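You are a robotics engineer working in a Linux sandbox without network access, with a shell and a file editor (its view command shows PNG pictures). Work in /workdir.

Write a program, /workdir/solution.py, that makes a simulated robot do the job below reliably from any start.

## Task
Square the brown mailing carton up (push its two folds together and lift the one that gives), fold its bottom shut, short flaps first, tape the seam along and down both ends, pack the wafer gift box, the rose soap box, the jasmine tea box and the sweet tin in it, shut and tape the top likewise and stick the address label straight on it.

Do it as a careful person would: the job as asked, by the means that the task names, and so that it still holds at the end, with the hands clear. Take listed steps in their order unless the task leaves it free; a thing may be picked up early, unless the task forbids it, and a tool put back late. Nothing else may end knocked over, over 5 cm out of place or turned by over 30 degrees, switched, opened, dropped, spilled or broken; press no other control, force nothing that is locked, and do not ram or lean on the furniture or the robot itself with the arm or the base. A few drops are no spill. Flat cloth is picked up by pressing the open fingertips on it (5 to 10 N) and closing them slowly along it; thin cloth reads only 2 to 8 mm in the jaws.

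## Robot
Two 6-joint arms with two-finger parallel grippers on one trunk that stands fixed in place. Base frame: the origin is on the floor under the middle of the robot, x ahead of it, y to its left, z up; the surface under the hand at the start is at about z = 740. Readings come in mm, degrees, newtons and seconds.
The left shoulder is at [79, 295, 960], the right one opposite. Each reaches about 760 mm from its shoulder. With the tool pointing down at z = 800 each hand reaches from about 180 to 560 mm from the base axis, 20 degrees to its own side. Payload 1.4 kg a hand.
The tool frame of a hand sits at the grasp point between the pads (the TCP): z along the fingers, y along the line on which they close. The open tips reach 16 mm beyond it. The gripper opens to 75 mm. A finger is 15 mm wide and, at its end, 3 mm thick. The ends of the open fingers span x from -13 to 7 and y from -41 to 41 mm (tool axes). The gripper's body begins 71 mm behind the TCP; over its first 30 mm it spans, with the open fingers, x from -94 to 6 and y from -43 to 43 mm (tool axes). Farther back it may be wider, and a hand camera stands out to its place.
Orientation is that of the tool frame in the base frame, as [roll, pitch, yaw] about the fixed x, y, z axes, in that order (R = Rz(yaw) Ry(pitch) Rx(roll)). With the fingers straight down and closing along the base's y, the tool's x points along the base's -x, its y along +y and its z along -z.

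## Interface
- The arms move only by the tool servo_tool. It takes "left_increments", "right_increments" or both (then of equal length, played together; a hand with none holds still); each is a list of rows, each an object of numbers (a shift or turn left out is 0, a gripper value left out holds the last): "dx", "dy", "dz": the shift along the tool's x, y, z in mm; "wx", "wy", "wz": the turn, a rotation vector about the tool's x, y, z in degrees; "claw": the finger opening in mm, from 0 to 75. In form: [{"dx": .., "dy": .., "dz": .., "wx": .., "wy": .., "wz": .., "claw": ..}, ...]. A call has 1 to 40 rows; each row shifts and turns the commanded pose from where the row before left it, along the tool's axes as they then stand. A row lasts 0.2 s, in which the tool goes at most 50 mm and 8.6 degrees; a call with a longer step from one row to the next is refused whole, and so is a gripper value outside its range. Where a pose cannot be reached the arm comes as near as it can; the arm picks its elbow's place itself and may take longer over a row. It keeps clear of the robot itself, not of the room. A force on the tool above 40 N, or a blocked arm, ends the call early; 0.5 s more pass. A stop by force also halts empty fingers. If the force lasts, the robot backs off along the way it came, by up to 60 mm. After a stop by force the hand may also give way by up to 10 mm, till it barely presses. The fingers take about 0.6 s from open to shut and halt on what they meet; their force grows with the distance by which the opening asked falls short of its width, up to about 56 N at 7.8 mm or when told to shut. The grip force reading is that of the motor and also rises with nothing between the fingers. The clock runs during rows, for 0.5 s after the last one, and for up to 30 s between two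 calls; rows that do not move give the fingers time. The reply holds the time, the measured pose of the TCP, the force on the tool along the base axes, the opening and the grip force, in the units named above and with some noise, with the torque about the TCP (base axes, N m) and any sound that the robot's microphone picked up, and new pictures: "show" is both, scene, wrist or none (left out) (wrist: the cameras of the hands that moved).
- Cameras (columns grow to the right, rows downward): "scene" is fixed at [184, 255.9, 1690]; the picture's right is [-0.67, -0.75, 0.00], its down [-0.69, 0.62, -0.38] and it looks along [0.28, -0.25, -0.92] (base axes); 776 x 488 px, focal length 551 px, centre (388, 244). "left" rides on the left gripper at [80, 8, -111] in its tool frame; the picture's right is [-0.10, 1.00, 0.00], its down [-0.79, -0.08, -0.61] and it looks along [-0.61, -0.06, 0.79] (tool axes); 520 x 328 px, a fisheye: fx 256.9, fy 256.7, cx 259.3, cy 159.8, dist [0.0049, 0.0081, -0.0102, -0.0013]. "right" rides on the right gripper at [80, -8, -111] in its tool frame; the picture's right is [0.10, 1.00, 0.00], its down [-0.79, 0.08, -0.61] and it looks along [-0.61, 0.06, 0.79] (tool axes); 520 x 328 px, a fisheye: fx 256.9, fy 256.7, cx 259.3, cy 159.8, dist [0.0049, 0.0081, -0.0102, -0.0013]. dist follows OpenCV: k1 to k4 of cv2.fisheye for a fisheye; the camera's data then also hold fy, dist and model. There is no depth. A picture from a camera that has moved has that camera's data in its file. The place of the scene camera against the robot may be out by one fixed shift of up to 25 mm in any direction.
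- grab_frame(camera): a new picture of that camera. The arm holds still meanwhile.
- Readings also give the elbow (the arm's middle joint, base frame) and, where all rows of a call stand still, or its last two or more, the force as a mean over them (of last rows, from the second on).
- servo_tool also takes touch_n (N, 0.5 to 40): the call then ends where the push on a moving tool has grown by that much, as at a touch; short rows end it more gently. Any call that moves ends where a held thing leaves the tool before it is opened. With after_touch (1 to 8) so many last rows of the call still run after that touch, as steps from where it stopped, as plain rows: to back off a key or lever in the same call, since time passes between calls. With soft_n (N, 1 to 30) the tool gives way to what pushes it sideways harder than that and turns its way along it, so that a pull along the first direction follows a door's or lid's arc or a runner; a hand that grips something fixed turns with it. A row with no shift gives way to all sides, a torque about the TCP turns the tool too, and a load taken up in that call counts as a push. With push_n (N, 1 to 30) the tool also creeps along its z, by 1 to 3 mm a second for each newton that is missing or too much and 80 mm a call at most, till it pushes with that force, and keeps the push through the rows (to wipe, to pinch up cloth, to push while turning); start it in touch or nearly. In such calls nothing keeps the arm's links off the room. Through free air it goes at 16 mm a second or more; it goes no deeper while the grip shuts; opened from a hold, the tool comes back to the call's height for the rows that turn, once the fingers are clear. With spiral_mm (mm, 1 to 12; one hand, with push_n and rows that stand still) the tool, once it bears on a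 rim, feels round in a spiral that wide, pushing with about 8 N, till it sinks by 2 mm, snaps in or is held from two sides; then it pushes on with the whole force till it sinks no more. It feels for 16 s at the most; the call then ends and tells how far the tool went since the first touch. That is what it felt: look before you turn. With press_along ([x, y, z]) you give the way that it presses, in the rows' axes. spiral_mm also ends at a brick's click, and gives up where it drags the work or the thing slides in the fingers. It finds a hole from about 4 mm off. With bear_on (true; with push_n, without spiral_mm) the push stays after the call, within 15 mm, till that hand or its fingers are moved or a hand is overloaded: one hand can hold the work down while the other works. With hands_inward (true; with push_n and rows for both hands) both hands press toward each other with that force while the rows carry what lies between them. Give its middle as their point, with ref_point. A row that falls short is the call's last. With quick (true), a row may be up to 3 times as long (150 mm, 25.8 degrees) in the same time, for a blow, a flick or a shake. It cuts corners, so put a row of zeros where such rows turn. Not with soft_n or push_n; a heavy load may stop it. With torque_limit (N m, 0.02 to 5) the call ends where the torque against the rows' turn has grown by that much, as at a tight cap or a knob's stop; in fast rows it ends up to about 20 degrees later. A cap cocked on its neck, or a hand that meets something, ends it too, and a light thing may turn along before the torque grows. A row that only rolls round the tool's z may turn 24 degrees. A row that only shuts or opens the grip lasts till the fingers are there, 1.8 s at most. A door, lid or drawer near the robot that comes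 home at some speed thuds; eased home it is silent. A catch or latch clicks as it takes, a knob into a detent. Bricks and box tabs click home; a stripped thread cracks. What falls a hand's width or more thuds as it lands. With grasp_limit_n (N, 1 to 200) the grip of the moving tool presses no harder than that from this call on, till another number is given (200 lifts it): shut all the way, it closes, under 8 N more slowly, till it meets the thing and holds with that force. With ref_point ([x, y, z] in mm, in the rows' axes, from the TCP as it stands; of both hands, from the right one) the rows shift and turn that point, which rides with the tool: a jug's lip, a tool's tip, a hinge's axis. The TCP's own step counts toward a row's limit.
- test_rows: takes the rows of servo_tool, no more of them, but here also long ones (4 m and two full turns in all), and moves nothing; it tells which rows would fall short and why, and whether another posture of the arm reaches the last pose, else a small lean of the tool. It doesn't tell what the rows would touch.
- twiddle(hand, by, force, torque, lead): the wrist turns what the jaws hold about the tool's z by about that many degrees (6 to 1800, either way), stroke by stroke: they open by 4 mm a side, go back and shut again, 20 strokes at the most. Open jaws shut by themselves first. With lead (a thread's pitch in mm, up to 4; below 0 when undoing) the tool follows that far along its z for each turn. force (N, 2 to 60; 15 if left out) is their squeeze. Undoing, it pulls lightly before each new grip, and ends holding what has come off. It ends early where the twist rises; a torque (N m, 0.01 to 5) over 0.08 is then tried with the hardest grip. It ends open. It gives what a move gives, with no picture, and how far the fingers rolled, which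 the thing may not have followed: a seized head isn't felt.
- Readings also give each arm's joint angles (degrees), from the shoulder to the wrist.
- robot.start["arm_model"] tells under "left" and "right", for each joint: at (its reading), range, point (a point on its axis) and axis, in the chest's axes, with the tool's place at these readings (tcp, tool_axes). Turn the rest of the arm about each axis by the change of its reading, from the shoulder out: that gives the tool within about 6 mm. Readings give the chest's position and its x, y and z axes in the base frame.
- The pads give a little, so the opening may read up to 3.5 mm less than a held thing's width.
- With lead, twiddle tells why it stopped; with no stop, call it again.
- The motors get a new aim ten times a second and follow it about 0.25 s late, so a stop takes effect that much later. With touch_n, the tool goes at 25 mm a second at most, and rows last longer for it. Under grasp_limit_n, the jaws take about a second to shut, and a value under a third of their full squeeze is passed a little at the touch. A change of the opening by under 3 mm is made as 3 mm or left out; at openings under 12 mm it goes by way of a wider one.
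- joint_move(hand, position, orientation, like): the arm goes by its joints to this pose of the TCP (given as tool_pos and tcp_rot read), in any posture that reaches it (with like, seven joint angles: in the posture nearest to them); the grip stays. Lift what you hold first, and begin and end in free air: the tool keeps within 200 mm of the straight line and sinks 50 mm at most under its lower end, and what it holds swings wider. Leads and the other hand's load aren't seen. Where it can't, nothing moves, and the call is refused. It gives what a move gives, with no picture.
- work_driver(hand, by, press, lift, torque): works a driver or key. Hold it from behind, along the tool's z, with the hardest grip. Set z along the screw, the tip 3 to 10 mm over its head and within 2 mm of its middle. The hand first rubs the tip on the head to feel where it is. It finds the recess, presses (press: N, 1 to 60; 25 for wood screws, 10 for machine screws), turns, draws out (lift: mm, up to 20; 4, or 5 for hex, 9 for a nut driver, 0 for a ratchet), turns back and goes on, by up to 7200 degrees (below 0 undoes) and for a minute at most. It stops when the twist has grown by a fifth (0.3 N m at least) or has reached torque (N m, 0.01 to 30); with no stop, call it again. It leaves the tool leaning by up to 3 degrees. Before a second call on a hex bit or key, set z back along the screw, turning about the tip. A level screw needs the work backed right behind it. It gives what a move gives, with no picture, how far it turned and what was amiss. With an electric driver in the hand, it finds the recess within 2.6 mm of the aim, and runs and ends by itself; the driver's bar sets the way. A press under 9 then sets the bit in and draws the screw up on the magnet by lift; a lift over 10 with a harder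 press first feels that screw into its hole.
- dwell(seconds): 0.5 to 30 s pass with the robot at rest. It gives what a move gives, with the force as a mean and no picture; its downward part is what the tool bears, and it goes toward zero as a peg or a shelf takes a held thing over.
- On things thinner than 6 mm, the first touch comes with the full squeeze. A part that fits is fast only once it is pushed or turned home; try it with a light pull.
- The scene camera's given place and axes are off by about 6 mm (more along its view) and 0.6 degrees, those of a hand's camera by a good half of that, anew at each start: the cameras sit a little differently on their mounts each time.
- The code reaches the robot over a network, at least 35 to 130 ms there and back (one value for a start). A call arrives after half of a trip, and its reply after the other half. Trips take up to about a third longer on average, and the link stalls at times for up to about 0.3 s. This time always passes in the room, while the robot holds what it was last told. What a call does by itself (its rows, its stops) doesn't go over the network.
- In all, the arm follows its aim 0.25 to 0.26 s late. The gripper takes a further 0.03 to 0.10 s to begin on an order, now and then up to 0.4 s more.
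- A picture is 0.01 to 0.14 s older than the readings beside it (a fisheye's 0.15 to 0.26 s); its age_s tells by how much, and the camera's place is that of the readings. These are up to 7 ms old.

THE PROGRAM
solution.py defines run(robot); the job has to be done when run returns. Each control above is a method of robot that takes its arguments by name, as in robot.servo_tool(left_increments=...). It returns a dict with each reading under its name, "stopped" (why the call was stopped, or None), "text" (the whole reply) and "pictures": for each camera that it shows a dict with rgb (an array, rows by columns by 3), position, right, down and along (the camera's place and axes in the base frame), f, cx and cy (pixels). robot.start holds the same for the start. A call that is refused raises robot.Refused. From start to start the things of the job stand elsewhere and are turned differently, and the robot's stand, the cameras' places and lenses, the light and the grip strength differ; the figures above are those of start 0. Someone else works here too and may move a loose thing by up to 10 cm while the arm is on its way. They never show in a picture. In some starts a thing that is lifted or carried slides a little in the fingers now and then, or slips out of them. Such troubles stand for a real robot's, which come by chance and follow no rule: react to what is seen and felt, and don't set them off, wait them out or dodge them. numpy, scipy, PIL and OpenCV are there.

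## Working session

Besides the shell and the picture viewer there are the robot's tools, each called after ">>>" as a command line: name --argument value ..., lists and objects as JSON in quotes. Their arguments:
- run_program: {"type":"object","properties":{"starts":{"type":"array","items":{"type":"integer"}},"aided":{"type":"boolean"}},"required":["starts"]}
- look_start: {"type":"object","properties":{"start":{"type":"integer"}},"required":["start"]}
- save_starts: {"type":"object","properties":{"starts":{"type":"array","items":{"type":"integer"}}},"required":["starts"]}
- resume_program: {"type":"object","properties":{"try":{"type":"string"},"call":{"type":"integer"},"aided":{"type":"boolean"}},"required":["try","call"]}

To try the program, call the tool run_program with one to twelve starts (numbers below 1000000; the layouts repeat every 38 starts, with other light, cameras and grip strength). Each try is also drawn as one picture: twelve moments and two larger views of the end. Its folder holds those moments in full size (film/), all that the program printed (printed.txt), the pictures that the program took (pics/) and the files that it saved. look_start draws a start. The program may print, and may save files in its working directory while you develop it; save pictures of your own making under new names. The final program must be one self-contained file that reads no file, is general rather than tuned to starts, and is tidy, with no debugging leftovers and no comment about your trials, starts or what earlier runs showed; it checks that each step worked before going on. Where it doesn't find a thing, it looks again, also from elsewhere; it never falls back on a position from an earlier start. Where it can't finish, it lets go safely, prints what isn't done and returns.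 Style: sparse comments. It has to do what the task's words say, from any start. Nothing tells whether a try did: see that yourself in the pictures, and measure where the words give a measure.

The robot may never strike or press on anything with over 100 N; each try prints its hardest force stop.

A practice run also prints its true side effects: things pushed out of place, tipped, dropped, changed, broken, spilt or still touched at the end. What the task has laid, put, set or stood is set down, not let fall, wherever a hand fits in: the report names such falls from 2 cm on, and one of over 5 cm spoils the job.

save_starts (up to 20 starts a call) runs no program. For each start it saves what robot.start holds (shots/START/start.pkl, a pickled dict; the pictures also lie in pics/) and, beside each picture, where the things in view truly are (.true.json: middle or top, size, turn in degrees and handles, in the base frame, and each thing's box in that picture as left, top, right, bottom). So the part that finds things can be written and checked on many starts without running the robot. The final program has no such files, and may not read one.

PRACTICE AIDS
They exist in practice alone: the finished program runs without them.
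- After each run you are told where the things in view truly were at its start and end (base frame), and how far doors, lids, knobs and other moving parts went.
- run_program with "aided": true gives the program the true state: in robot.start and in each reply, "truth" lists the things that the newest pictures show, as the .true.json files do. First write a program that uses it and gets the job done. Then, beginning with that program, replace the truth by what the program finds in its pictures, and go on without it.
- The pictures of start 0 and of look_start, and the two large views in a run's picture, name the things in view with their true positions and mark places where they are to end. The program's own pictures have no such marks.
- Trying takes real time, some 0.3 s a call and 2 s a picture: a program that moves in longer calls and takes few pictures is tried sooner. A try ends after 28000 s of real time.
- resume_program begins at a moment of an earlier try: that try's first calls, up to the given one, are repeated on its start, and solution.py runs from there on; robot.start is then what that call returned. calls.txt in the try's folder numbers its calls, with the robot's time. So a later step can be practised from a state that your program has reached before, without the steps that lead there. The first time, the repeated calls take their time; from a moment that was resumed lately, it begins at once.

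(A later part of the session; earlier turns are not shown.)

>>> run_program --starts '[3,20,12,2,22,34,7,8,14,16,33,25]' --aided true

```text
start 3: the program ran to its end; ended at 615 s after 299 calls; force stops 0; side effects: none; picture: runs/068_start3/film.png
truly, at the start (base frame, mm): brown mailing carton middle [300.0, -162.0, 742.0], turned -137.0 degrees; wafer gift box middle [483.0, 93.0, 757.0], turned -33.0 degrees; brown mailing carton inside top [270.0, -129.0, 818.0], turned -137.0 degrees; rose soap box middle [651.0, -125.0, 755.0], turned -125.0 degrees; jasmine tea box middle [475.0, -54.0, 759.0], turned 59.0 degrees; sweet tin middle [542.0, -131.0, 757.0], turned 173.0 degrees; address label middle [289.0, 137.0, 815.0], turned -119.0 degrees; brown mailing carton left top flap middle [380.0, -204.0, 748.0], turned to 0.0 degrees (shut 90.0, open 0.0); brown mailing carton front top flap middle [360.0, -227.0, 742.0], turned to 0.0 degrees (shut 90.0, open 0.0); brown mailing carton left wall middle [322.0, -141.0, 748.0], turned to 2.0 degrees (shut 90.0, open 0.0); brown mailing carton back top flap middle [250.0, -329.0, 751.0], turned to 0.0 degrees (shut 90.0, open 0.0); brown mailing carton back wall middle [190.0, -263.0, 751.0], turned to 178.0 degrees (shut 90.0, open 0.0); brown mailing carton left bottom flap middle [265.0, -79.0, 748.0], turned to 0.0 degrees (shut 90.0, open 0.0); brown mailing carton front bottom flap middle [240.0, -96.0, 742.0], turned to 0.0 degrees (shut 90.0, open 0.0); brown mailing carton back bottom flap middle [129.0, -198.0, 751.0], turned to 0.0 degrees (shut 90.0, open 0.0); carton leaflet middle [569.0, -411.0, 873.0], turned -116.0 degrees
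truly, at the end (base frame, mm): brown mailing carton middle [325.0, -172.0, 866.0], turned -68.0 degrees; wafer gift box middle [480.0, 175.0, 757.0], turned -33.0 degrees; brown mailing carton inside top [396.0, -143.0, 911.0], turned -68.0 degrees; rose soap box middle [651.0, -125.0, 755.0], turned -125.0 degrees; jasmine tea box middle [340.0, -486.0, 759.0], turned 59.0 degrees; sweet tin middle [542.0, -131.0, 757.0], turned 173.0 degrees; address label middle [289.0, 137.0, 815.0], turned -119.0 degrees; brown mailing carton right wall middle [436.0, -243.0, 866.0], turned to 89.4 degrees (shut 90.0, open 0.0); brown mailing carton right bottom flap middle [422.0, -208.0, 915.0], turned to 87.5 degrees (shut 90.0, open 0.0); brown mailing carton front bottom flap middle [353.0, -161.0, 940.0], turned to 52.6 degrees (shut 90.0, open 0.0); brown mailing carton right top flap middle [436.0, -243.0, 781.0], turned to 0.0 degrees (shut 90.0, open 0.0); red tape gun middle [71.0, -527.0, 769.0], turned -21.0 degrees; carton leaflet middle [569.0, -411.0, 873.0], turned -116.0 degrees; brown mailing carton front top flap middle [325.0, -172.0, 778.0], turned to 1.3 degrees (shut 90.0, open 0.0); brown mailing carton back bottom flap middle [440.0, -127.0, 940.0], turned to 52.7 degrees (shut 90.0, open 0.0); brown mailing carton left bottom flap middle [370.0, -80.0, 915.0], turned to 87.5 degrees (shut 90.0, open 0.0)
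truly, parts that move: brown mailing carton left top flap turns from 90 (shut) to 0 (open) degrees: 0 at the start, 0 to 4.9 on the way, 1.2 at the end; brown mailing carton front top flap turns from 90 (shut) to 0 (open) degrees: 0 at the start, -13.1 to 10.6 on the way, 1.3 at the end; brown mailing carton left wall turns from 90 (shut) to 0 (open) degrees: 2 at the start, 2 to 135 on the way, 90.8 at the end; brown mailing carton back top flap turns from 90 (shut) to 0 (open) degrees: 0 at the start, 0 to 6.5 on the way, 6.5 at the end; brown mailing carton back wall turns from 90 (shut) to 0 (open) degrees: 178 at the start, 45 to 178 on the way, 89.2 at the end; brown mailing carton left bottom flap turns from 90 (shut) to 0 (open) degrees: 0 at the start, -0.6 to 143.8 on the way, 87.5 at the end; brown mailing carton front bottom flap turns from 90 (shut) to 0 (open) degrees: 0 at the start, -0.1 to 90.3 on the way, 52.6 at the end; brown mailing carton back bottom flap turns from 90 (shut) to 0 (open) degrees: 0 at the start, -18.5 to 90.3 on the way, 52.7 at the end

start 20: the program ran to its end; ended at 119 s after 87 calls; force stops 0; side effects: none; picture: runs/068_start20/film.png
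truly, at the start (base frame, mm): brown mailing carton middle [344.0, -204.0, 742.0], turned -118.0 degrees; wafer gift box middle [519.0, -77.0, 757.0], turned -130.0 degrees; brown mailing carton inside top [305.0, -183.0, 818.0], turned -118.0 degrees; rose soap box middle [691.0, -105.0, 755.0], turned -166.0 degrees; jasmine tea box middle [529.0, -284.0, 759.0], turned -142.0 degrees; sweet tin middle [565.0, -192.0, 757.0], turned -130.0 degrees; address label middle [423.0, 86.0, 815.0], turned -153.0 degrees; brown mailing carton back wall middle [273.0, -336.0, 751.0], turned to 178.0 degrees (shut 90.0, open 0.0); brown mailing carton back bottom flap middle [195.0, -294.0, 751.0], turned to 0.0 degrees (shut 90.0, open 0.0); brown mailing carton left wall middle [358.0, -178.0, 748.0], turned to 2.0 degrees (shut 90.0, open 0.0); brown mailing carton back top flap middle [352.0, -378.0, 751.0], turned to 0.0 degrees (shut 90.0, open 0.0); brown mailing carton front bottom flap middle [266.0, -162.0, 742.0], turned to 0.0 degrees (shut 90.0, open 0.0); brown mailing carton left bottom flap middle [283.0, -137.0, 748.0], turned to 0.0 degrees (shut 90.0, open 0.0); brown mailing carton front top flap middle [422.0, -246.0, 742.0], turned to 0.0 degrees (shut 90.0, open 0.0); brown mailing carton left top flap middle [433.0, -218.0, 748.0], turned to 0.0 degrees (shut 90.0, open 0.0); red tape gun middle [209.0, -505.0, 769.0], turned -23.0 degrees
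truly, at the end (base frame, mm): brown mailing carton middle [344.0, -204.0, 742.0], turned -118.0 degrees; wafer gift box middle [519.0, -77.0, 757.0], turned -130.0 degrees; brown mailing carton inside top [305.0, -183.0, 818.0], turned -118.0 degrees; rose soap box middle [691.0, -105.0, 755.0], turned -166.0 degrees; jasmine tea box middle [529.0, -284.0, 759.0], turned -142.0 degrees; sweet tin middle [565.0, -192.0, 757.0], turned -130.0 degrees; address label middle [423.0, 86.0, 815.0], turned -153.0 degrees; red tape gun middle [209.0, -505.0, 769.0], turned -23.0 degrees; brown mailing carton right wall middle [259.0, -363.0, 744.0], turned to 2.0 degrees (shut 90.0, open 0.0); brown mailing carton right bottom flap middle [184.0, -323.0, 744.0], turned to -0.0 degrees (shut 90.0, open 0.0); brown mailing carton back wall middle [273.0, -336.0, 751.0], turned to 178.0 degrees (shut 90.0, open 0.0); brown mailing carton back bottom flap middle [195.0, -294.0, 751.0], turned to 0.0 degrees (shut 90.0, open 0.0); brown mailing carton back top flap middle [352.0, -378.0, 751.0], turned to 0.0 degrees (shut 90.0, open 0.0); brown mailing carton front bottom flap middle [266.0, -162.0, 742.0], turned to 0.0 degrees (shut 90.0, open 0.0); brown mailing carton front top flap middle [422.0, -246.0, 742.0], turned to 0.0 degrees (shut 90.0, open 0.0); brown mailing carton left wall middle [358.0, -178.0, 748.0], turned to 2.0 degrees (shut 90.0, open 0.0)
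truly, parts that move: brown mailing carton back wall turns from 90 (shut) to 0 (open) degrees: 178 at the start, 178 to 178 on the way, 178 at the end; brown mailing carton back bottom flap turns from 90 (shut) to 0 (open) degrees: 0 at the start, 0 to 0 on the way, 0 at the end; brown mailing carton left wall turns from 90 (shut) to 0 (open) degrees: 2 at the start, 2 to 2 on the way, 2 at the end; brown mailing carton back top flap turns from 90 (shut) to 0 (open) degrees: 0 at the start, 0 to 0 on the way, 0 at the end; brown mailing carton front bottom flap turns from 90 (shut) to 0 (open) degrees: 0 at the start, 0 to 0 on the way, 0 at the end; brown mailing carton left bottom flap turns from 90 (shut) to 0 (open) degrees: 0 at the start, 0 to 0 on the way, 0 at the end; brown mailing carton front top flap turns from 90 (shut) to 0 (open) degrees: 0 at the start, 0 to 0 on the way, 0 at the end; brown mailing carton left top flap turns from 90 (shut) to 0 (open) degrees: 0 at the start, 0 to 0 on the way, 0 at the end

start 12: the program ran to its end; ended at 1535 s after 976 calls; force stops 0; side effects: none; picture: runs/068_start12/film.png
truly, at the start (base frame, mm): brown mailing carton middle [493.0, -142.0, 742.0], turned -112.0 degrees; wafer gift box middle [704.0, 218.0, 757.0], turned -153.0 degrees; brown mailing carton inside top [451.0, -125.0, 818.0], turned -112.0 degrees; rose soap box middle [712.0, -156.0, 755.0], turned -164.0 degrees; jasmine tea box middle [675.0, 2.0, 759.0], turned -38.0 degrees; sweet tin middle [678.0, -277.0, 757.0], turned 11.0 degrees; address label middle [495.0, 143.0, 815.0], turned -118.0 degrees; brown mailing carton back bottom flap middle [353.0, -247.0, 751.0], turned to 0.0 degrees (shut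 90.0, open 0.0); brown mailing carton right bottom flap middle [346.0, -276.0, 744.0], turned to -0.0 degrees (shut 90.0, open 0.0); brown mailing carton back wall middle [436.0, -281.0, 751.0], turned to 178.0 degrees (shut 90.0, open 0.0); brown mailing carton front bottom flap middle [410.0, -108.0, 742.0], turned to 0.0 degrees (shut 90.0, open 0.0); brown mailing carton left bottom flap middle [425.0, -82.0, 748.0], turned to 0.0 degrees (shut 90.0, open 0.0); brown mailing carton back top flap middle [518.0, -315.0, 751.0], turned to 0.0 degrees (shut 90.0, open 0.0); brown mailing carton left wall middle [504.0, -114.0, 748.0], turned to 2.0 degrees (shut 90.0, open 0.0); brown mailing carton front top flap middle [575.0, -176.0, 742.0], turned to 0.0 degrees (shut 90.0, open 0.0); brown mailing carton left top flap middle [583.0, -147.0, 748.0], turned to 0.0 degrees (shut 90.0, open 0.0)
truly, at the end (base frame, mm): brown mailing carton middle [380.0, -62.0, 782.0], turned 113.0 degrees; wafer gift box middle [695.0, 216.0, 757.0], turned -148.0 degrees; rose soap box middle [712.0, -156.0, 755.0], turned -164.0 degrees; jasmine tea box middle [675.0, 2.0, 759.0], turned -38.0 degrees; sweet tin middle [678.0, -277.0, 757.0], turned 11.0 degrees; address label middle [495.0, 143.0, 815.0], turned -118.0 degrees; label feeder middle [518.0, 131.0, 777.0], turned -118.0 degrees; brown mailing carton right bottom flap middle [435.0, 40.0, 789.0], turned to 90.0 degrees (shut 90.0, open 0.0); brown mailing carton right wall middle [394.0, 64.0, 826.0], turned to 87.9 degrees (shut 90.0, open 0.0); brown mailing carton back wall middle [494.0, -7.0, 870.0], turned to 92.1 degrees (shut 90.0, open 0.0); brown mailing carton back bottom flap middle [491.0, -8.0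, 807.0], turned to 90.3 degrees (shut 90.0, open 0.0); brown mailing carton right top flap middle [350.0, 44.0, 896.0], turned to 0.1 degrees (shut 90.0, open 0.0); red tape gun middle [514.0, -456.0, 769.0], turned 49.0 degrees; brown mailing carton left top flap middle [435.0, -151.0, 896.0], turned to 1.0 degrees (shut 90.0, open 0.0); brown mailing carton back top flap middle [450.0, -26.0, 945.0], turned to -5.8 degrees (shut 90.0, open 0.0); brown mailing carton front bottom flap middle [435.0, -38.0, 763.0], turned to 90.3 degrees (shut 90.0, open 0.0)
truly, parts that move: brown mailing carton back bottom flap turns from 90 (shut) to 0 (open) degrees: 0 at the start, -18.8 to 90.3 on the way, 90.3 at the end; brown mailing carton right bottom flap turns from 90 (shut) to 0 (open) degrees: -0 at the start, -0 to 146 on the way, 90 at the end; brown mailing carton back wall turns from 90 (shut) to 0 (open) degrees: 178 at the start, 45 to 178 on the way, 92.1 at the end; brown mailing carton front bottom flap turns from 90 (shut) to 0 (open) degrees: 0 at the start, 0 to 90.3 on the way, 90.3 at the end; brown mailing carton left bottom flap turns from 90 (shut) to 0 (open) degrees: 0 at the start, 0 to 143.7 on the way, 90 at the end; brown mailing carton back top flap turns from 90 (shut) to 0 (open) degrees: 0 at the start, -18 to 0.7 on the way, -5.8 at the end; brown mailing carton left wall turns from 90 (shut) to 0 (open) degrees: 2 at the start, 2 to 135 on the way, 87.9 at the end; brown mailing carton front top flap turns from 90 (shut) to 0 (open) degrees: 0 at the start, 0 to 2.8 on the way, 1 at the end

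start 2: the program ran to its end; ended at 1165 s after 662 calls; force stops 0; side effects: none; picture: runs/068_start2/film.png
truly, at the start (base frame, mm): brown mailing carton middle [361.0, 17.0, 742.0], turned -87.0 degrees; wafer gift box middle [474.0, 210.0, 757.0], turned -13.0 degrees; brown mailing carton inside top [317.0, 15.0, 818.0], turned -87.0 degrees; rose soap box middle [538.0, -20.0, 755.0], turned -85.0 degrees; jasmine tea box middle [597.0, 94.0, 759.0], turned 45.0 degrees; sweet tin middle [561.0, -122.0, 757.0], turned -114.0 degrees; address label middle [279.0, 268.0, 815.0], turned -87.0 degrees; label feeder middle [305.0, 269.0, 777.0], turned -87.0 degrees; brown mailing carton back wall middle [368.0, -133.0, 751.0], turned to 178.0 degrees (shut 90.0, open 0.0); brown mailing carton back bottom flap middle [280.0, -137.0, 751.0], turned to 0.0 degrees (shut 90.0, open 0.0); brown mailing carton front bottom flap middle [272.0, 12.0, 742.0], turned to 0.0 degrees (shut 90.0, open 0.0); brown mailing carton left wall middle [360.0, 47.0, 748.0], turned to 2.0 degrees (shut 90.0, open 0.0); brown mailing carton left bottom flap middle [275.0, 43.0, 748.0], turned to 0.0 degrees (shut 90.0, open 0.0); brown mailing carton back top flap middle [457.0, -129.0, 751.0], turned to 0.0 degrees (shut 90.0, open 0.0); brown mailing carton left top flap middle [444.0, 51.0, 748.0], turned to 0.0 degrees (shut 90.0, open 0.0); brown mailing carton front top flap middle [450.0, 21.0, 742.0], turned to 0.0 degrees (shut 90.0, open 0.0)
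truly, at the end (base frame, mm): brown mailing carton middle [341.0, -84.0, 792.0], turned 116.0 degrees; address label middle [279.0, 268.0, 815.0], turned -87.0 degrees; label feeder middle [305.0, 269.0, 777.0], turned -87.0 degrees; brown mailing carton right wall middle [362.0, 47.0, 792.0], turned to 88.9 degrees (shut 90.0, open 0.0); brown mailing carton right top flap middle [380.0, 13.0, 839.0], turned to 90.0 degrees (shut 90.0, open 0.0); brown mailing carton front top flap middle [376.0, -67.0, 843.0], turned to 90.3 degrees (shut 90.0, open 0.0); brown mailing carton back top flap middle [444.0, -31.0, 843.0], turned to 90.3 degrees (shut 90.0, open 0.0); red tape gun middle [567.0, -353.0, 769.0], turned -79.0 degrees; brown mailing carton back wall middle [478.0, -14.0, 792.0], turned to 91.1 degrees (shut 90.0, open 0.0); brown mailing carton left top flap middle [439.0, -111.0, 839.0], turned to 90.0 degrees (shut 90.0, open 0.0); brown mailing carton left wall middle [457.0, -145.0, 792.0], turned to 88.9 degrees (shut 90.0, open 0.0)
truly, parts that move: brown mailing carton back wall turns from 90 (shut) to 0 (open) degrees: 178 at the start, 45 to 178 on the way, 91.1 at the end; brown mailing carton back bottom flap turns from 90 (shut) to 0 (open) degrees: 0 at the start, -19.9 to 90.4 on the way, 90.1 at the end; brown mailing carton front bottom flap turns from 90 (shut) to 0 (open) degrees: 0 at the start, 0 to 90.4 on the way, 90.1 at the end; brown mailing carton left wall turns from 90 (shut) to 0 (open) degrees: 2 at the start, 2 to 135 on the way, 88.9 at the end; brown mailing carton left bottom flap turns from 90 (shut) to 0 (open) degrees: 0 at the start, 0 to 144.4 on the way, 89.8 at the end; brown mailing carton back top flap turns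 from 90 (shut) to 0 (open) degrees: 0 at the start, -16.8 to 90.3 on the way, 90.3 at the end; brown mailing carton left top flap turns from 90 (shut) to 0 (open) degrees: 0 at the start, 0 to 134.3 on the way, 90 at the end; brown mailing carton front top flap turns from 90 (shut) to 0 (open) degrees: 0 at the start, 0 to 90.3 on the way, 90.3 at the end

start 22: the program ran to its end; ended at 1181 s after 689 calls; force stops 0; side effects: none; picture: runs/068_start22/film.png
truly, at the start (base frame, mm): brown mailing carton middle [380.0, 47.0, 742.0], turned -83.0 degrees; wafer gift box middle [538.0, 355.0, 757.0], turned 114.0 degrees; brown mailing carton inside top [335.0, 41.0, 818.0], turned -83.0 degrees; rose soap box middle [593.0, 25.0, 755.0], turned -87.0 degrees; jasmine tea box middle [552.0, 198.0, 759.0], turned -15.0 degrees; sweet tin middle [600.0, -132.0, 757.0], turned 80.0 degrees; address label middle [278.0, 291.0, 815.0], turned -83.0 degrees; brown mailing carton back bottom flap middle [311.0, -113.0, 751.0], turned to 0.0 degrees (shut 90.0, open 0.0); brown mailing carton back wall middle [399.0, -102.0, 751.0], turned to 178.0 degrees (shut 90.0, open 0.0); brown mailing carton front bottom flap middle [292.0, 36.0, 742.0], turned to 0.0 degrees (shut 90.0, open 0.0); brown mailing carton back top flap middle [487.0, -90.0, 751.0], turned to 0.0 degrees (shut 90.0, open 0.0); brown mailing carton left bottom flap middle [292.0, 66.0, 748.0], turned to 0.0 degrees (shut 90.0, open 0.0); brown mailing carton left wall middle [376.0, 77.0, 748.0], turned to 2.0 degrees (shut 90.0, open 0.0); brown mailing carton front top flap middle [468.0, 58.0, 742.0], turned to 0.0 degrees (shut 90.0, open 0.0); brown mailing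 carton left top flap middle [460.0, 88.0, 748.0], turned to 0.0 degrees (shut 90.0, open 0.0); label feeder middle [304.0, 294.0, 777.0], turned -83.0 degrees
truly, at the end (base frame, mm): brown mailing carton middle [350.0, -93.0, 792.0], turned 116.0 degrees; address label middle [278.0, 291.0, 815.0], turned -83.0 degrees; label feeder middle [304.0, 294.0, 777.0], turned -83.0 degrees; brown mailing carton right wall middle [371.0, 38.0, 792.0], turned to 88.9 degrees (shut 90.0, open 0.0); red tape gun middle [458.0, -357.0, 769.0], turned 45.0 degrees; brown mailing carton right top flap middle [388.0, 4.0, 839.0], turned to 90.0 degrees (shut 90.0, open 0.0); brown mailing carton left top flap middle [448.0, -119.0, 839.0], turned to 90.0 degrees (shut 90.0, open 0.0); brown mailing carton left wall middle [466.0, -153.0, 792.0], turned to 88.9 degrees (shut 90.0, open 0.0); brown mailing carton front top flap middle [384.0, -76.0, 843.0], turned to 90.3 degrees (shut 90.0, open 0.0); brown mailing carton back top flap middle [452.0, -39.0, 843.0], turned to 90.3 degrees (shut 90.0, open 0.0); brown mailing carton back wall middle [487.0, -22.0, 792.0], turned to 91.1 degrees (shut 90.0, open 0.0)
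truly, parts that move: brown mailing carton back bottom flap turns from 90 (shut) to 0 (open) degrees: 0 at the start, -18.7 to 90.3 on the way, 90.1 at the end; brown mailing carton back wall turns from 90 (shut) to 0 (open) degrees: 178 at the start, 45 to 178 on the way, 91.1 at the end; brown mailing carton front bottom flap turns from 90 (shut) to 0 (open) degrees: 0 at the start, 0 to 90.3 on the way, 90 at the end; brown mailing carton back top flap turns from 90 (shut) to 0 (open) degrees: 0 at the start, -19.1 to 90.3 on the way, 90.3 at the end; brown mailing carton left bottom flap turns from 90 (shut) to 0 (open) degrees: 0 at the start, -0.7 to 144.4 on the way, 89.7 at the end; brown mailing carton left wall turns from 90 (shut) to 0 (open) degrees: 2 at the start, 2 to 135 on the way, 88.9 at the end; brown mailing carton front top flap turns from 90 (shut) to 0 (open) degrees: 0 at the start, 0 to 90.3 on the way, 90.3 at the end; brown mailing carton left top flap turns from 90 (shut) to 0 (open) degrees: 0 at the start, -0.8 to 134.3 on the way, 90 at the end

start 34: the program ran to its end; ended at 344 s after 183 calls; force stops 0; side effects: none; picture: runs/068_start34/film.png
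truly, at the start (base frame, mm): brown mailing carton middle [349.0, 60.0, 742.0], turned -90.0 degrees; wafer gift box middle [521.0, 312.0, 757.0], turned -89.0 degrees; brown mailing carton inside top [304.0, 60.0, 818.0], turned -90.0 degrees; rose soap box middle [611.0, -18.0, 755.0], turned -41.0 degrees; jasmine tea box middle [679.0, 271.0, 759.0], turned 24.0 degrees; sweet tin middle [568.0, -200.0, 757.0], turned -70.0 degrees; address label middle [277.0, 275.0, 815.0], turned -67.0 degrees; label feeder middle [301.0, 285.0, 777.0], turned -67.0 degrees; brown mailing carton left wall middle [349.0, 90.0, 748.0], turned to 2.0 degrees (shut 90.0, open 0.0); brown mailing carton left bottom flap middle [264.0, 90.0, 748.0], turned to 0.0 degrees (shut 90.0, open 0.0); brown mailing carton left top flap middle [434.0, 90.0, 748.0], turned to 0.0 degrees (shut 90.0, open 0.0); brown mailing carton front bottom flap middle [260.0, 60.0, 742.0], turned to 0.0 degrees (shut 90.0, open 0.0); brown mailing carton front top flap middle [437.0, 60.0, 742.0], turned to 0.0 degrees (shut 90.0, open 0.0); red tape gun middle [507.0, -339.0, 769.0], turned -9.0 degrees; brown mailing carton back wall middle [348.0, -90.0, 751.0], turned to 178.0 degrees (shut 90.0, open 0.0); brown mailing carton back bottom flap middle [259.0, -90.0, 751.0], turned to 0.0 degrees (shut 90.0, open 0.0)
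truly, at the end (base frame, mm): brown mailing carton middle [440.0, -111.0, 866.0], turned 34.0 degrees; wafer gift box middle [521.0, 312.0, 757.0], turned -89.0 degrees; brown mailing carton inside top [397.0, -47.0, 911.0], turned 34.0 degrees; rose soap box middle [611.0, -18.0, 755.0], turned -41.0 degrees; jasmine tea box middle [679.0, 271.0, 759.0], turned 24.0 degrees; sweet tin middle [568.0, -200.0, 757.0], turned -70.0 degrees; address label middle [277.0, 275.0, 815.0], turned -67.0 degrees; label feeder middle [301.0, 285.0, 777.0], turned -67.0 degrees; red tape gun middle [580.0, -336.0, 769.0], turned 51.0 degrees; brown mailing carton left wall middle [310.0, -106.0, 866.0], turned to 88.1 degrees (shut 90.0, open 0.0); brown mailing carton left bottom flap middle [343.0, -85.0, 913.0], turned to 90.0 degrees (shut 90.0, open 0.0); brown mailing carton front bottom flap middle [419.0, -79.0, 917.0], turned to 90.3 degrees (shut 90.0, open 0.0); brown mailing carton front top flap middle [440.0, -111.0, 778.0], turned to 0.7 degrees (shut 90.0, open 0.0); brown mailing carton left top flap middle [311.0, -105.0, 782.0], turned to 1.3 degrees (shut 90.0, open 0.0); brown mailing carton back wall middle [358.0, 19.0, 866.0], turned to 91.9 degrees (shut 90.0, open 0.0)
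truly, parts that move: brown mailing carton left wall turns from 90 (shut) to 0 (open) degrees: 2 at the start, 2 to 135 on the way, 88.1 at the end; brown mailing carton left bottom flap turns from 90 (shut) to 0 (open) degrees: 0 at the start, 0 to 145 on the way, 90 at the end; brown mailing carton left top flap turns from 90 (shut) to 0 (open) degrees: 0 at the start, 0 to 4.7 on the way, 1.3 at the end; brown mailing carton front bottom flap turns from 90 (shut) to 0 (open) degrees: 0 at the start, -0.3 to 90.3 on the way, 90.3 at the end; brown mailing carton front top flap turns from 90 (shut) to 0 (open) degrees: 0 at the start, 0 to 7.9 on the way, 0.7 at the end; brown mailing carton back wall turns from 90 (shut) to 0 (open) degrees: 178 at the start, 45 to 178 on the way, 91.9 at the end; brown mailing carton back bottom flap turns from 90 (shut) to 0 (open) degrees: 0 at the start, -18.5 to 90.3 on the way, 90.3 at the end; brown mailing carton back top flap turns from 90 (shut) to 0 (open) degrees: 0 at the start, 0 to 3 on the way, 0.2 at the end

start 7: the program ran to its end; ended at 1087 s after 695 calls; force stops 1, the hardest at 48 N; side effects: none; picture: runs/068_start7/film.png
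truly, at the start (base frame, mm): wafer gift box middle [737.0, 199.0, 757.0], turned -147.0 degrees; brown mailing carton inside top [350.0, -40.0, 818.0], turned -98.0 degrees; rose soap box middle [740.0, 75.0, 755.0], turned 64.0 degrees; jasmine tea box middle [661.0, 4.0, 759.0], turned -11.0 degrees; sweet tin middle [584.0, -119.0, 757.0], turned -170.0 degrees; address label middle [375.0, 191.0, 815.0], turned -119.0 degrees; brown mailing carton back bottom flap middle [285.0, -182.0, 751.0], turned to 0.0 degrees (shut 90.0, open 0.0); brown mailing carton back wall middle [372.0, -195.0, 751.0], turned to 178.0 degrees (shut 90.0, open 0.0); brown mailing carton front bottom flap middle [306.0, -34.0, 742.0], turned to 0.0 degrees (shut 90.0, open 0.0); brown mailing carton left bottom flap middle [314.0, -4.0, 748.0], turned to 0.0 degrees (shut 90.0, open 0.0); brown mailing carton left wall middle [398.0, -16.0, 748.0], turned to 2.0 degrees (shut 90.0, open 0.0); brown mailing carton back top flap middle [460.0, -207.0, 751.0], turned to 0.0 degrees (shut 90.0, open 0.0); brown mailing carton front top flap middle [482.0, -59.0, 742.0], turned to 0.0 degrees (shut 90.0, open 0.0); brown mailing carton left top flap middle [482.0, -29.0, 748.0], turned to 0.0 degrees (shut 90.0, open 0.0); label feeder middle [398.0, 178.0, 777.0], turned -119.0 degrees; red tape gun middle [395.0, -455.0, 769.0], turned -5.0 degrees
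truly, at the end (base frame, mm): brown mailing carton middle [352.0, -92.0, 792.0], turned 122.0 degrees; wafer gift box middle [739.0, 198.0, 757.0], turned -147.0 degrees; brown mailing carton inside top [417.0, -51.0, 748.0], turned 122.0 degrees; rose soap box middle [740.0, 75.0, 755.0], turned 64.0 degrees; jasmine tea box middle [661.0, 4.0, 759.0], turned -11.0 degrees; sweet tin middle [584.0, -119.0, 757.0], turned -170.0 degrees; address label middle [375.0, 191.0, 815.0], turned -119.0 degrees; label feeder middle [398.0, 178.0, 777.0], turned -119.0 degrees; brown mailing carton back top flap middle [481.0, -4.0, 881.0], turned to -3.2 degrees (shut 90.0, open 0.0); brown mailing carton back wall middle [479.0, -5.0, 792.0], turned to 91.9 degrees (shut 90.0, open 0.0); red tape gun middle [434.0, -444.0, 769.0], turned 41.0 degrees; brown mailing carton right top flap middle [358.0, 41.0, 877.0], turned to 0.0 degrees (shut 90.0, open 0.0); brown mailing carton back bottom flap middle [447.0, -26.0, 742.0], turned to 90.3 degrees (shut 90.0, open 0.0); brown mailing carton right wall middle [358.0, 41.0, 792.0], turned to 88.1 degrees (shut 90.0, open 0.0); brown mailing carton right bottom flap middle [379.0, 10.0, 746.0], turned to 90.0 degrees (shut 90.0, open 0.0); brown mailing carton front top flap middle [352.0, -92.0, 881.0], turned to 1.2 degrees (shut 90.0, open 0.0)
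truly, parts that move: brown mailing carton back bottom flap turns from 90 (shut) to 0 (open) degrees: 0 at the start, -18.9 to 90.3 on the way, 90.3 at the end; brown mailing carton back wall turns from 90 (shut) to 0 (open) degrees: 178 at the start, 45 to 178 on the way, 91.9 at the end; brown mailing carton front bottom flap turns from 90 (shut) to 0 (open) degrees: 0 at the start, -0.5 to 90.3 on the way, 90.3 at the end; brown mailing carton left bottom flap turns from 90 (shut) to 0 (open) degrees: 0 at the start, -0.2 to 144.9 on the way, 90 at the end; brown mailing carton left wall turns from 90 (shut) to 0 (open) degrees: 2 at the start, 2 to 135 on the way, 88.1 at the end; brown mailing carton back top flap turns from 90 (shut) to 0 (open) degrees: 0 at the start, -17.5 to 1.2 on the way, -3.2 at the end; brown mailing carton front top flap turns from 90 (shut) to 0 (open) degrees: 0 at the start, 0 to 3.6 on the way, 1.2 at the end; brown mailing carton left top flap turns from 90 (shut) to 0 (open) degrees: 0 at the start, 0 to 4.6 on the way, 1.4 at the end

start 8: the program ran to its end; ended at 1215 s after 686 calls; force stops 0; side effects: none; picture: runs/068_start8/film.png
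truly, at the start (base frame, mm): wafer gift box middle [562.0, 222.0, 757.0], turned 35.0 degrees; brown mailing carton inside top [303.0, 75.0, 818.0], turned -102.0 degrees; rose soap box middle [528.0, -236.0, 755.0], turned -178.0 degrees; jasmine tea box middle [536.0, -5.0, 759.0], turned -138.0 degrees; sweet tin middle [594.0, -145.0, 757.0], turned 17.0 degrees; address label middle [372.0, 271.0, 815.0], turned -82.0 degrees; label feeder middle [398.0, 275.0, 777.0], turned -82.0 degrees; red tape gun middle [347.0, -395.0, 769.0], turned -12.0 degrees; brown mailing carton left wall middle [353.0, 95.0, 748.0], turned to 2.0 degrees (shut 90.0, open 0.0); brown mailing carton left bottom flap middle [270.0, 113.0, 748.0], turned to 0.0 degrees (shut 90.0, open 0.0); brown mailing carton left top flap middle [436.0, 77.0, 748.0], turned to 0.0 degrees (shut 90.0, open 0.0); brown mailing carton front bottom flap middle [259.0, 84.0, 742.0], turned to 0.0 degrees (shut 90.0, open 0.0); brown mailing carton front top flap middle [433.0, 47.0, 742.0], turned to 0.0 degrees (shut 90.0, open 0.0); brown mailing carton back wall middle [315.0, -81.0, 751.0], turned to 178.0 degrees (shut 90.0, open 0.0); brown mailing carton back bottom flap middle [228.0, -62.0, 751.0], turned to 0.0 degrees (shut 90.0, open 0.0); brown mailing carton back top flap middle [401.0, -100.0, 751.0], turned to 0.0 degrees (shut 90.0, open 0.0)
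truly, at the end (base frame, mm): brown mailing carton middle [341.0, -86.0, 792.0], turned 116.0 degrees; address label middle [391.0, -64.0, 845.0], turned -153.0 degrees; red tape gun middle [338.0, -384.0, 769.0], turned -18.0 degrees; label feeder middle [398.0, 275.0, 777.0], turned -82.0 degrees; brown mailing carton left top flap middle [439.0, -113.0, 839.0], turned to 90.0 degrees (shut 90.0, open 0.0); brown mailing carton left wall middle [457.0, -147.0, 792.0], turned to 88.8 degrees (shut 90.0, open 0.0); brown mailing carton front top flap middle [376.0, -69.0, 843.0], turned to 90.3 degrees (shut 90.0, open 0.0); brown mailing carton right wall middle [362.0, 45.0, 792.0], turned to 88.8 degrees (shut 90.0, open 0.0); brown mailing carton back top flap middle [444.0, -32.0, 843.0], turned to 90.2 degrees (shut 90.0, open 0.0); brown mailing carton right top flap middle [380.0, 11.0, 839.0], turned to 90.0 degrees (shut 90.0, open 0.0)
truly, parts that move: brown mailing carton left wall turns from 90 (shut) to 0 (open) degrees: 2 at the start, 2 to 135 on the way, 88.8 at the end; brown mailing carton left bottom flap turns from 90 (shut) to 0 (open) degrees: 0 at the start, 0 to 144.7 on the way, 89.7 at the end; brown mailing carton left top flap turns from 90 (shut) to 0 (open) degrees: 0 at the start, 0 to 134.4 on the way, 90 at the end; brown mailing carton front bottom flap turns from 90 (shut) to 0 (open) degrees: 0 at the start, 0 to 90.4 on the way, 90 at the end; brown mailing carton front top flap turns from 90 (shut) to 0 (open) degrees: 0 at the start, -0.2 to 90.3 on the way, 90.3 at the end; brown mailing carton back wall turns from 90 (shut) to 0 (open) degrees: 178 at the start, 45 to 178 on the way, 91.2 at the end; brown mailing carton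 back bottom flap turns from 90 (shut) to 0 (open) degrees: 0 at the start, -18.2 to 90.3 on the way, 90 at the end; brown mailing carton back top flap turns from 90 (shut) to 0 (open) degrees: 0 at the start, -17.1 to 90.3 on the way, 90.2 at the end

start 14: the program ran to its end; ended at 1252 s after 691 calls; force stops 0; side effects: none; picture: runs/068_start14/film.png
truly, at the start (base frame, mm): wafer gift box middle [444.0, 327.0, 757.0], turned -89.0 degrees; brown mailing carton inside top [392.0, 16.0, 818.0], turned -103.0 degrees; rose soap box middle [619.0, 59.0, 755.0], turned 72.0 degrees; jasmine tea box middle [620.0, 340.0, 759.0], turned 113.0 degrees; sweet tin middle [690.0, -77.0, 757.0], turned -126.0 degrees; address label middle [292.0, 357.0, 815.0], turned -72.0 degrees; brown mailing carton back bottom flap middle [316.0, -120.0, 751.0], turned to 0.0 degrees (shut 90.0, open 0.0); label feeder middle [317.0, 365.0, 777.0], turned -72.0 degrees; brown mailing carton back wall middle [402.0, -140.0, 751.0], turned to 178.0 degrees (shut 90.0, open 0.0); brown mailing carton front bottom flap middle [349.0, 26.0, 742.0], turned to 0.0 degrees (shut 90.0, open 0.0); brown mailing carton left bottom flap middle [360.0, 55.0, 748.0], turned to 0.0 degrees (shut 90.0, open 0.0); brown mailing carton left wall middle [443.0, 36.0, 748.0], turned to 2.0 degrees (shut 90.0, open 0.0); brown mailing carton back top flap middle [489.0, -160.0, 751.0], turned to 0.0 degrees (shut 90.0, open 0.0); brown mailing carton front top flap middle [522.0, -14.0, 742.0], turned to 0.0 degrees (shut 90.0, open 0.0); brown mailing carton left top flap middle [525.0, 16.0, 748.0], turned to 0.0 degrees (shut 90.0, open 0.0); red tape gun middle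 [588.0, -256.0, 769.0], turned 6.0 degrees
truly, at the end (base frame, mm): brown mailing carton middle [344.0, -87.0, 792.0], turned 116.0 degrees; address label middle [400.0, -61.0, 845.0], turned -153.0 degrees; label feeder middle [317.0, 365.0, 777.0], turned -72.0 degrees; brown mailing carton left top flap middle [442.0, -114.0, 839.0], turned to 90.0 degrees (shut 90.0, open 0.0); brown mailing carton left wall middle [459.0, -148.0, 792.0], turned to 88.9 degrees (shut 90.0, open 0.0); brown mailing carton front top flap middle [378.0, -70.0, 843.0], turned to 90.3 degrees (shut 90.0, open 0.0); red tape gun middle [582.0, -250.0, 769.0], turned 2.0 degrees; brown mailing carton right wall middle [365.0, 44.0, 792.0], turned to 88.9 degrees (shut 90.0, open 0.0); brown mailing carton back top flap middle [446.0, -34.0, 843.0], turned to 90.2 degrees (shut 90.0, open 0.0); brown mailing carton right top flap middle [383.0, 10.0, 839.0], turned to 90.0 degrees (shut 90.0, open 0.0)
truly, parts that move: brown mailing carton back bottom flap turns from 90 (shut) to 0 (open) degrees: 0 at the start, -17.6 to 90.3 on the way, 90 at the end; brown mailing carton back wall turns from 90 (shut) to 0 (open) degrees: 178 at the start, 45 to 178 on the way, 91.1 at the end; brown mailing carton front bottom flap turns from 90 (shut) to 0 (open) degrees: 0 at the start, -0.6 to 90.3 on the way, 90 at the end; brown mailing carton left bottom flap turns from 90 (shut) to 0 (open) degrees: 0 at the start, -0.3 to 145.2 on the way, 89.7 at the end; brown mailing carton left wall turns from 90 (shut) to 0 (open) degrees: 2 at the start, 2 to 135 on the way, 88.9 at the end; brown mailing carton back top flap turns from 90 (shut) to 0 (open) degrees: 0 at the start, -18.1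 to 90.3 on the way, 90.2 at the end; brown mailing carton front top flap turns from 90 (shut) to 0 (open) degrees: 0 at the start, 0 to 90.3 on the way, 90.3 at the end; brown mailing carton left top flap turns from 90 (shut) to 0 (open) degrees: 0 at the start, -0.5 to 134.3 on the way, 90 at the end

start 16: the program ran to its end; ended at 1212 s after 805 calls; force stops 2, the hardest at 40 N; side effects: none; picture: runs/068_start16/film.png
truly, at the start (base frame, mm): brown mailing carton middle [399.0, -41.0, 742.0], turned -84.0 degrees; wafer gift box middle [482.0, 168.0, 757.0], turned -56.0 degrees; brown mailing carton inside top [355.0, -46.0, 818.0], turned -84.0 degrees; rose soap box middle [600.0, -61.0, 755.0], turned 13.0 degrees; jasmine tea box middle [589.0, 115.0, 759.0], turned 99.0 degrees; sweet tin middle [617.0, -152.0, 757.0], turned -59.0 degrees; address label middle [284.0, 263.0, 815.0], turned -92.0 degrees; label feeder middle [310.0, 262.0, 777.0], turned -92.0 degrees; brown mailing carton back bottom flap middle [327.0, -200.0, 751.0], turned to 0.0 degrees (shut 90.0, open 0.0); brown mailing carton left wall middle [396.0, -11.0, 748.0], turned to 2.0 degrees (shut 90.0, open 0.0); brown mailing carton front bottom flap middle [311.0, -51.0, 742.0], turned to 0.0 degrees (shut 90.0, open 0.0); brown mailing carton back wall middle [416.0, -190.0, 751.0], turned to 178.0 degrees (shut 90.0, open 0.0); brown mailing carton left bottom flap middle [311.0, -21.0, 748.0], turned to 0.0 degrees (shut 90.0, open 0.0); brown mailing carton left top flap middle [480.0, -2.0, 748.0], turned to 0.0 degrees (shut 90.0, open 0.0); brown mailing carton front top flap middle [487.0, -31.0, 742.0], turned to 0.0 degrees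 (shut 90.0, open 0.0); brown mailing carton back top flap middle [504.0, -180.0, 751.0], turned to 0.0 degrees (shut 90.0, open 0.0)
truly, at the end (base frame, mm): brown mailing carton middle [350.0, -98.0, 792.0], turned 122.0 degrees; wafer gift box middle [412.0, 0.0, 764.0], turned -57.0 degrees; brown mailing carton inside top [414.0, -57.0, 748.0], turned 122.0 degrees; rose soap box middle [600.0, -61.0, 755.0], turned 13.0 degrees; jasmine tea box middle [600.0, 138.0, 759.0], turned 111.0 degrees; sweet tin middle [617.0, -152.0, 757.0], turned -59.0 degrees; address label middle [284.0, 263.0, 815.0], turned -92.0 degrees; brown mailing carton back wall middle [477.0, -12.0, 792.0], turned to 91.8 degrees (shut 90.0, open 0.0); brown mailing carton back bottom flap middle [445.0, -33.0, 742.0], turned to 90.2 degrees (shut 90.0, open 0.0); brown mailing carton back top flap middle [478.0, -11.0, 881.0], turned to -2.6 degrees (shut 90.0, open 0.0); brown mailing carton left bottom flap middle [449.0, -114.0, 746.0], turned to 89.9 degrees (shut 90.0, open 0.0); carton leaflet middle [799.0, -61.0, 873.0], turned -87.0 degrees; brown mailing carton left wall middle [470.0, -145.0, 792.0], turned to 88.2 degrees (shut 90.0, open 0.0); brown mailing carton right bottom flap middle [377.0, 3.0, 746.0], turned to 89.9 degrees (shut 90.0, open 0.0); brown mailing carton left top flap middle [470.0, -145.0, 877.0], turned to 0.1 degrees (shut 90.0, open 0.0); brown mailing carton front bottom flap middle [382.0, -78.0, 742.0], turned to 90.2 degrees (shut 90.0, open 0.0)
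truly, parts that move: brown mailing carton back bottom flap turns from 90 (shut) to 0 (open) degrees: 0 at the start, -17.9 to 90.3 on the way, 90.2 at the end; brown mailing carton left wall turns from 90 (shut) to 0 (open) degrees: 2 at the start, 2 to 135 on the way, 88.2 at the end; brown mailing carton front bottom flap turns from 90 (shut) to 0 (open) degrees: 0 at the start, 0 to 90.3 on the way, 90.2 at the end; brown mailing carton back wall turns from 90 (shut) to 0 (open) degrees: 178 at the start, 45 to 178 on the way, 91.8 at the end; brown mailing carton left bottom flap turns from 90 (shut) to 0 (open) degrees: 0 at the start, 0 to 144.3 on the way, 89.9 at the end; brown mailing carton left top flap turns from 90 (shut) to 0 (open) degrees: 0 at the start, 0 to 0.1 on the way, 0.1 at the end; brown mailing carton front top flap turns from 90 (shut) to 0 (open) degrees: 0 at the start, 0 to 4.5 on the way, 1.2 at the end; brown mailing carton back top flap turns from 90 (shut) to 0 (open) degrees: 0 at the start, -16.5 to 1.4 on the way, -2.6 at the end

start 33: the program ran to its end; ended at 775 s after 441 calls; force stops 3, the hardest at 63 N; side effects: none; picture: runs/068_start33/film.png
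truly, at the start (base frame, mm): brown mailing carton middle [503.0, -38.0, 742.0], turned -100.0 degrees; wafer gift box middle [750.0, 189.0, 757.0], turned 110.0 degrees; brown mailing carton inside top [459.0, -30.0, 818.0], turned -100.0 degrees; rose soap box middle [678.0, -165.0, 755.0], turned 23.0 degrees; jasmine tea box middle [728.0, -65.0, 759.0], turned -146.0 degrees; sweet tin middle [681.0, -258.0, 757.0], turned 57.0 degrees; address label middle [476.0, 225.0, 815.0], turned -100.0 degrees; red tape gun middle [449.0, -446.0, 769.0], turned 0.0 degrees; label feeder middle [502.0, 221.0, 777.0], turned -100.0 degrees; brown mailing carton right bottom flap middle [389.0, -201.0, 744.0], turned to -0.0 degrees (shut 90.0, open 0.0); brown mailing carton right wall middle [473.0, -216.0, 744.0], turned to 2.0 degrees (shut 90.0, open 0.0); brown mailing carton back bottom flap middle [391.0, -171.0, 751.0], turned to 0.0 degrees (shut 90.0, open 0.0); brown mailing carton back wall middle [478.0, -186.0, 751.0], turned to 178.0 degrees (shut 90.0, open 0.0)
truly, at the end (base frame, mm): brown mailing carton middle [351.0, -106.0, 792.0], turned 123.0 degrees; wafer gift box middle [751.0, 190.0, 757.0], turned 110.0 degrees; brown mailing carton inside top [416.0, -64.0, 748.0], turned 123.0 degrees; rose soap box middle [678.0, -165.0, 755.0], turned 23.0 degrees; jasmine tea box middle [728.0, -65.0, 759.0], turned -146.0 degrees; sweet tin middle [681.0, -258.0, 757.0], turned 57.0 degrees; address label middle [433.0, 232.0, 815.0], turned -60.0 degrees; red tape gun middle [445.0, -424.0, 769.0], turned 44.0 degrees; label feeder middle [455.0, 245.0, 777.0], turned -60.0 degrees; brown mailing carton back top flap middle [479.0, -17.0,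 881.0], turned to -3.2 degrees (shut 90.0, open 0.0); brown mailing carton back wall middle [478.0, -19.0, 792.0], turned to 91.7 degrees (shut 90.0, open 0.0); brown mailing carton front top flap middle [352.0, -106.0, 881.0], turned to 1.2 degrees (shut 90.0, open 0.0); brown mailing carton left top flap middle [473.0, -152.0, 877.0], turned to 0.0 degrees (shut 90.0, open 0.0); brown mailing carton left wall middle [473.0, -152.0, 792.0], turned to 88.3 degrees (shut 90.0, open 0.0); carton leaflet middle [879.0, -177.0, 873.0], turned -100.0 degrees; brown mailing carton back bottom flap middle [446.0, -40.0, 742.0], turned to 90.3 degrees (shut 90.0, open 0.0)
truly, parts that move: brown mailing carton right bottom flap turns from 90 (shut) to 0 (open) degrees: -0 at the start, -0.4 to 147 on the way, 90 at the end; brown mailing carton right wall turns from 90 (shut) to 0 (open) degrees: 2 at the start, 2 to 135 on the way, 88.3 at the end; brown mailing carton back bottom flap turns from 90 (shut) to 0 (open) degrees: 0 at the start, -18.8 to 90.3 on the way, 90.3 at the end; brown mailing carton back wall turns from 90 (shut) to 0 (open) degrees: 178 at the start, 45 to 178 on the way, 91.7 at the end; brown mailing carton front bottom flap turns from 90 (shut) to 0 (open) degrees: 0 at the start, 0 to 90.3 on the way, 90.3 at the end; brown mailing carton left bottom flap turns from 90 (shut) to 0 (open) degrees: 0 at the start, 0 to 144 on the way, 90 at the end; brown mailing carton left wall turns from 90 (shut) to 0 (open) degrees: 2 at the start, 2 to 135 on the way, 88.3 at the end; brown mailing carton back top flap turns from 90 (shut) to 0 (open) degrees: 0 at the start, -18.4 to 1.9 on the way, -3.2 at the end

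start 25: the program ran to its end; ended at 588 s after 357 calls; force stops 0; side effects: none; picture: runs/068_start25/film.png
truly, at the start (base frame, mm): brown mailing carton middle [431.0, -120.0, 742.0], turned -123.0 degrees; wafer gift box middle [598.0, 23.0, 757.0], turned -15.0 degrees; brown mailing carton inside top [394.0, -95.0, 818.0], turned -123.0 degrees; rose soap box middle [592.0, -191.0, 755.0], turned 45.0 degrees; jasmine tea box middle [683.0, -58.0, 759.0], turned 56.0 degrees; sweet tin middle [504.0, -378.0, 757.0], turned -121.0 degrees; address label middle [432.0, 147.0, 815.0], turned -87.0 degrees; brown mailing carton back wall middle [349.0, -245.0, 751.0], turned to 178.0 degrees (shut 90.0, open 0.0); brown mailing carton back bottom flap middle [275.0, -197.0, 751.0], turned to 0.0 degrees (shut 90.0, open 0.0); brown mailing carton right bottom flap middle [262.0, -224.0, 744.0], turned to -0.0 degrees (shut 90.0, open 0.0); brown mailing carton back top flap middle [424.0, -294.0, 751.0], turned to 0.0 degrees (shut 90.0, open 0.0); brown mailing carton front bottom flap middle [357.0, -71.0, 742.0], turned to 0.0 degrees (shut 90.0, open 0.0); brown mailing carton left wall middle [447.0, -94.0, 748.0], turned to 2.0 degrees (shut 90.0, open 0.0); brown mailing carton left bottom flap middle [376.0, -48.0, 748.0], turned to 0.0 degrees (shut 90.0, open 0.0); brown mailing carton front top flap middle [506.0, -168.0, 742.0], turned to 0.0 degrees (shut 90.0, open 0.0); brown mailing carton left top flap middle [519.0, -141.0, 748.0], turned to 0.0 degrees (shut 90.0, open 0.0)
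truly, at the end (base frame, mm): brown mailing carton middle [403.0, -74.0, 792.0], turned 113.0 degrees; wafer gift box middle [311.0, -241.0, 757.0], turned -59.0 degrees; brown mailing carton inside top [473.0, -45.0, 748.0], turned 113.0 degrees; rose soap box middle [592.0, -191.0, 755.0], turned 45.0 degrees; jasmine tea box middle [683.0, -58.0, 759.0], turned 56.0 degrees; sweet tin middle [526.0, -375.0, 757.0], turned -129.0 degrees; address label middle [432.0, 147.0, 815.0], turned -87.0 degrees; red tape gun middle [292.0, -424.0, 769.0], turned -79.0 degrees; brown mailing carton left top flap middle [513.0, -140.0, 877.0], turned to 1.1 degrees (shut 90.0, open 0.0); brown mailing carton front top flap middle [403.0, -74.0, 881.0], turned to 1.0 degrees (shut 90.0, open 0.0); label feeder middle [458.0, 149.0, 777.0], turned -87.0 degrees; brown mailing carton left wall middle [514.0, -141.0, 792.0], turned to 88.1 degrees (shut 90.0, open 0.0); brown mailing carton right top flap middle [431.0, 56.0, 877.0], turned to -0.0 degrees (shut 90.0, open 0.0); brown mailing carton right wall middle [431.0, 56.0, 792.0], turned to 88.1 degrees (shut 90.0, open 0.0); carton leaflet middle [713.0, -353.0, 873.0], turned -120.0 degrees; brown mailing carton left bottom flap middle [498.0, -106.0, 746.0], turned to 90.0 degrees (shut 90.0, open 0.0)
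truly, parts that move: brown mailing carton back wall turns from 90 (shut) to 0 (open) degrees: 178 at the start, 45 to 178 on the way, 91.9 at the end; brown mailing carton back bottom flap turns from 90 (shut) to 0 (open) degrees: 0 at the start, -19 to 90.3 on the way, 90.3 at the end; brown mailing carton right bottom flap turns from 90 (shut) to 0 (open) degrees: -0 at the start, -0 to 147.3 on the way, 90 at the end; brown mailing carton back top flap turns from 90 (shut) to 0 (open) degrees: 0 at the start, -18.2 to 1.3 on the way, -5.8 at the end; brown mailing carton front bottom flap turns from 90 (shut) to 0 (open) degrees: 0 at the start, 0 to 90.3 on the way, 90.2 at the end; brown mailing carton left wall turns from 90 (shut) to 0 (open) degrees: 2 at the start, 2 to 135 on the way, 88.1 at the end; brown mailing carton left bottom flap turns from 90 (shut) to 0 (open) degrees: 0 at the start, 0 to 144.1 on the way, 90 at the end; brown mailing carton front top flap turns from 90 (shut) to 0 (open) degrees: 0 at the start, 0 to 5.2 on the way, 1 at the end
```

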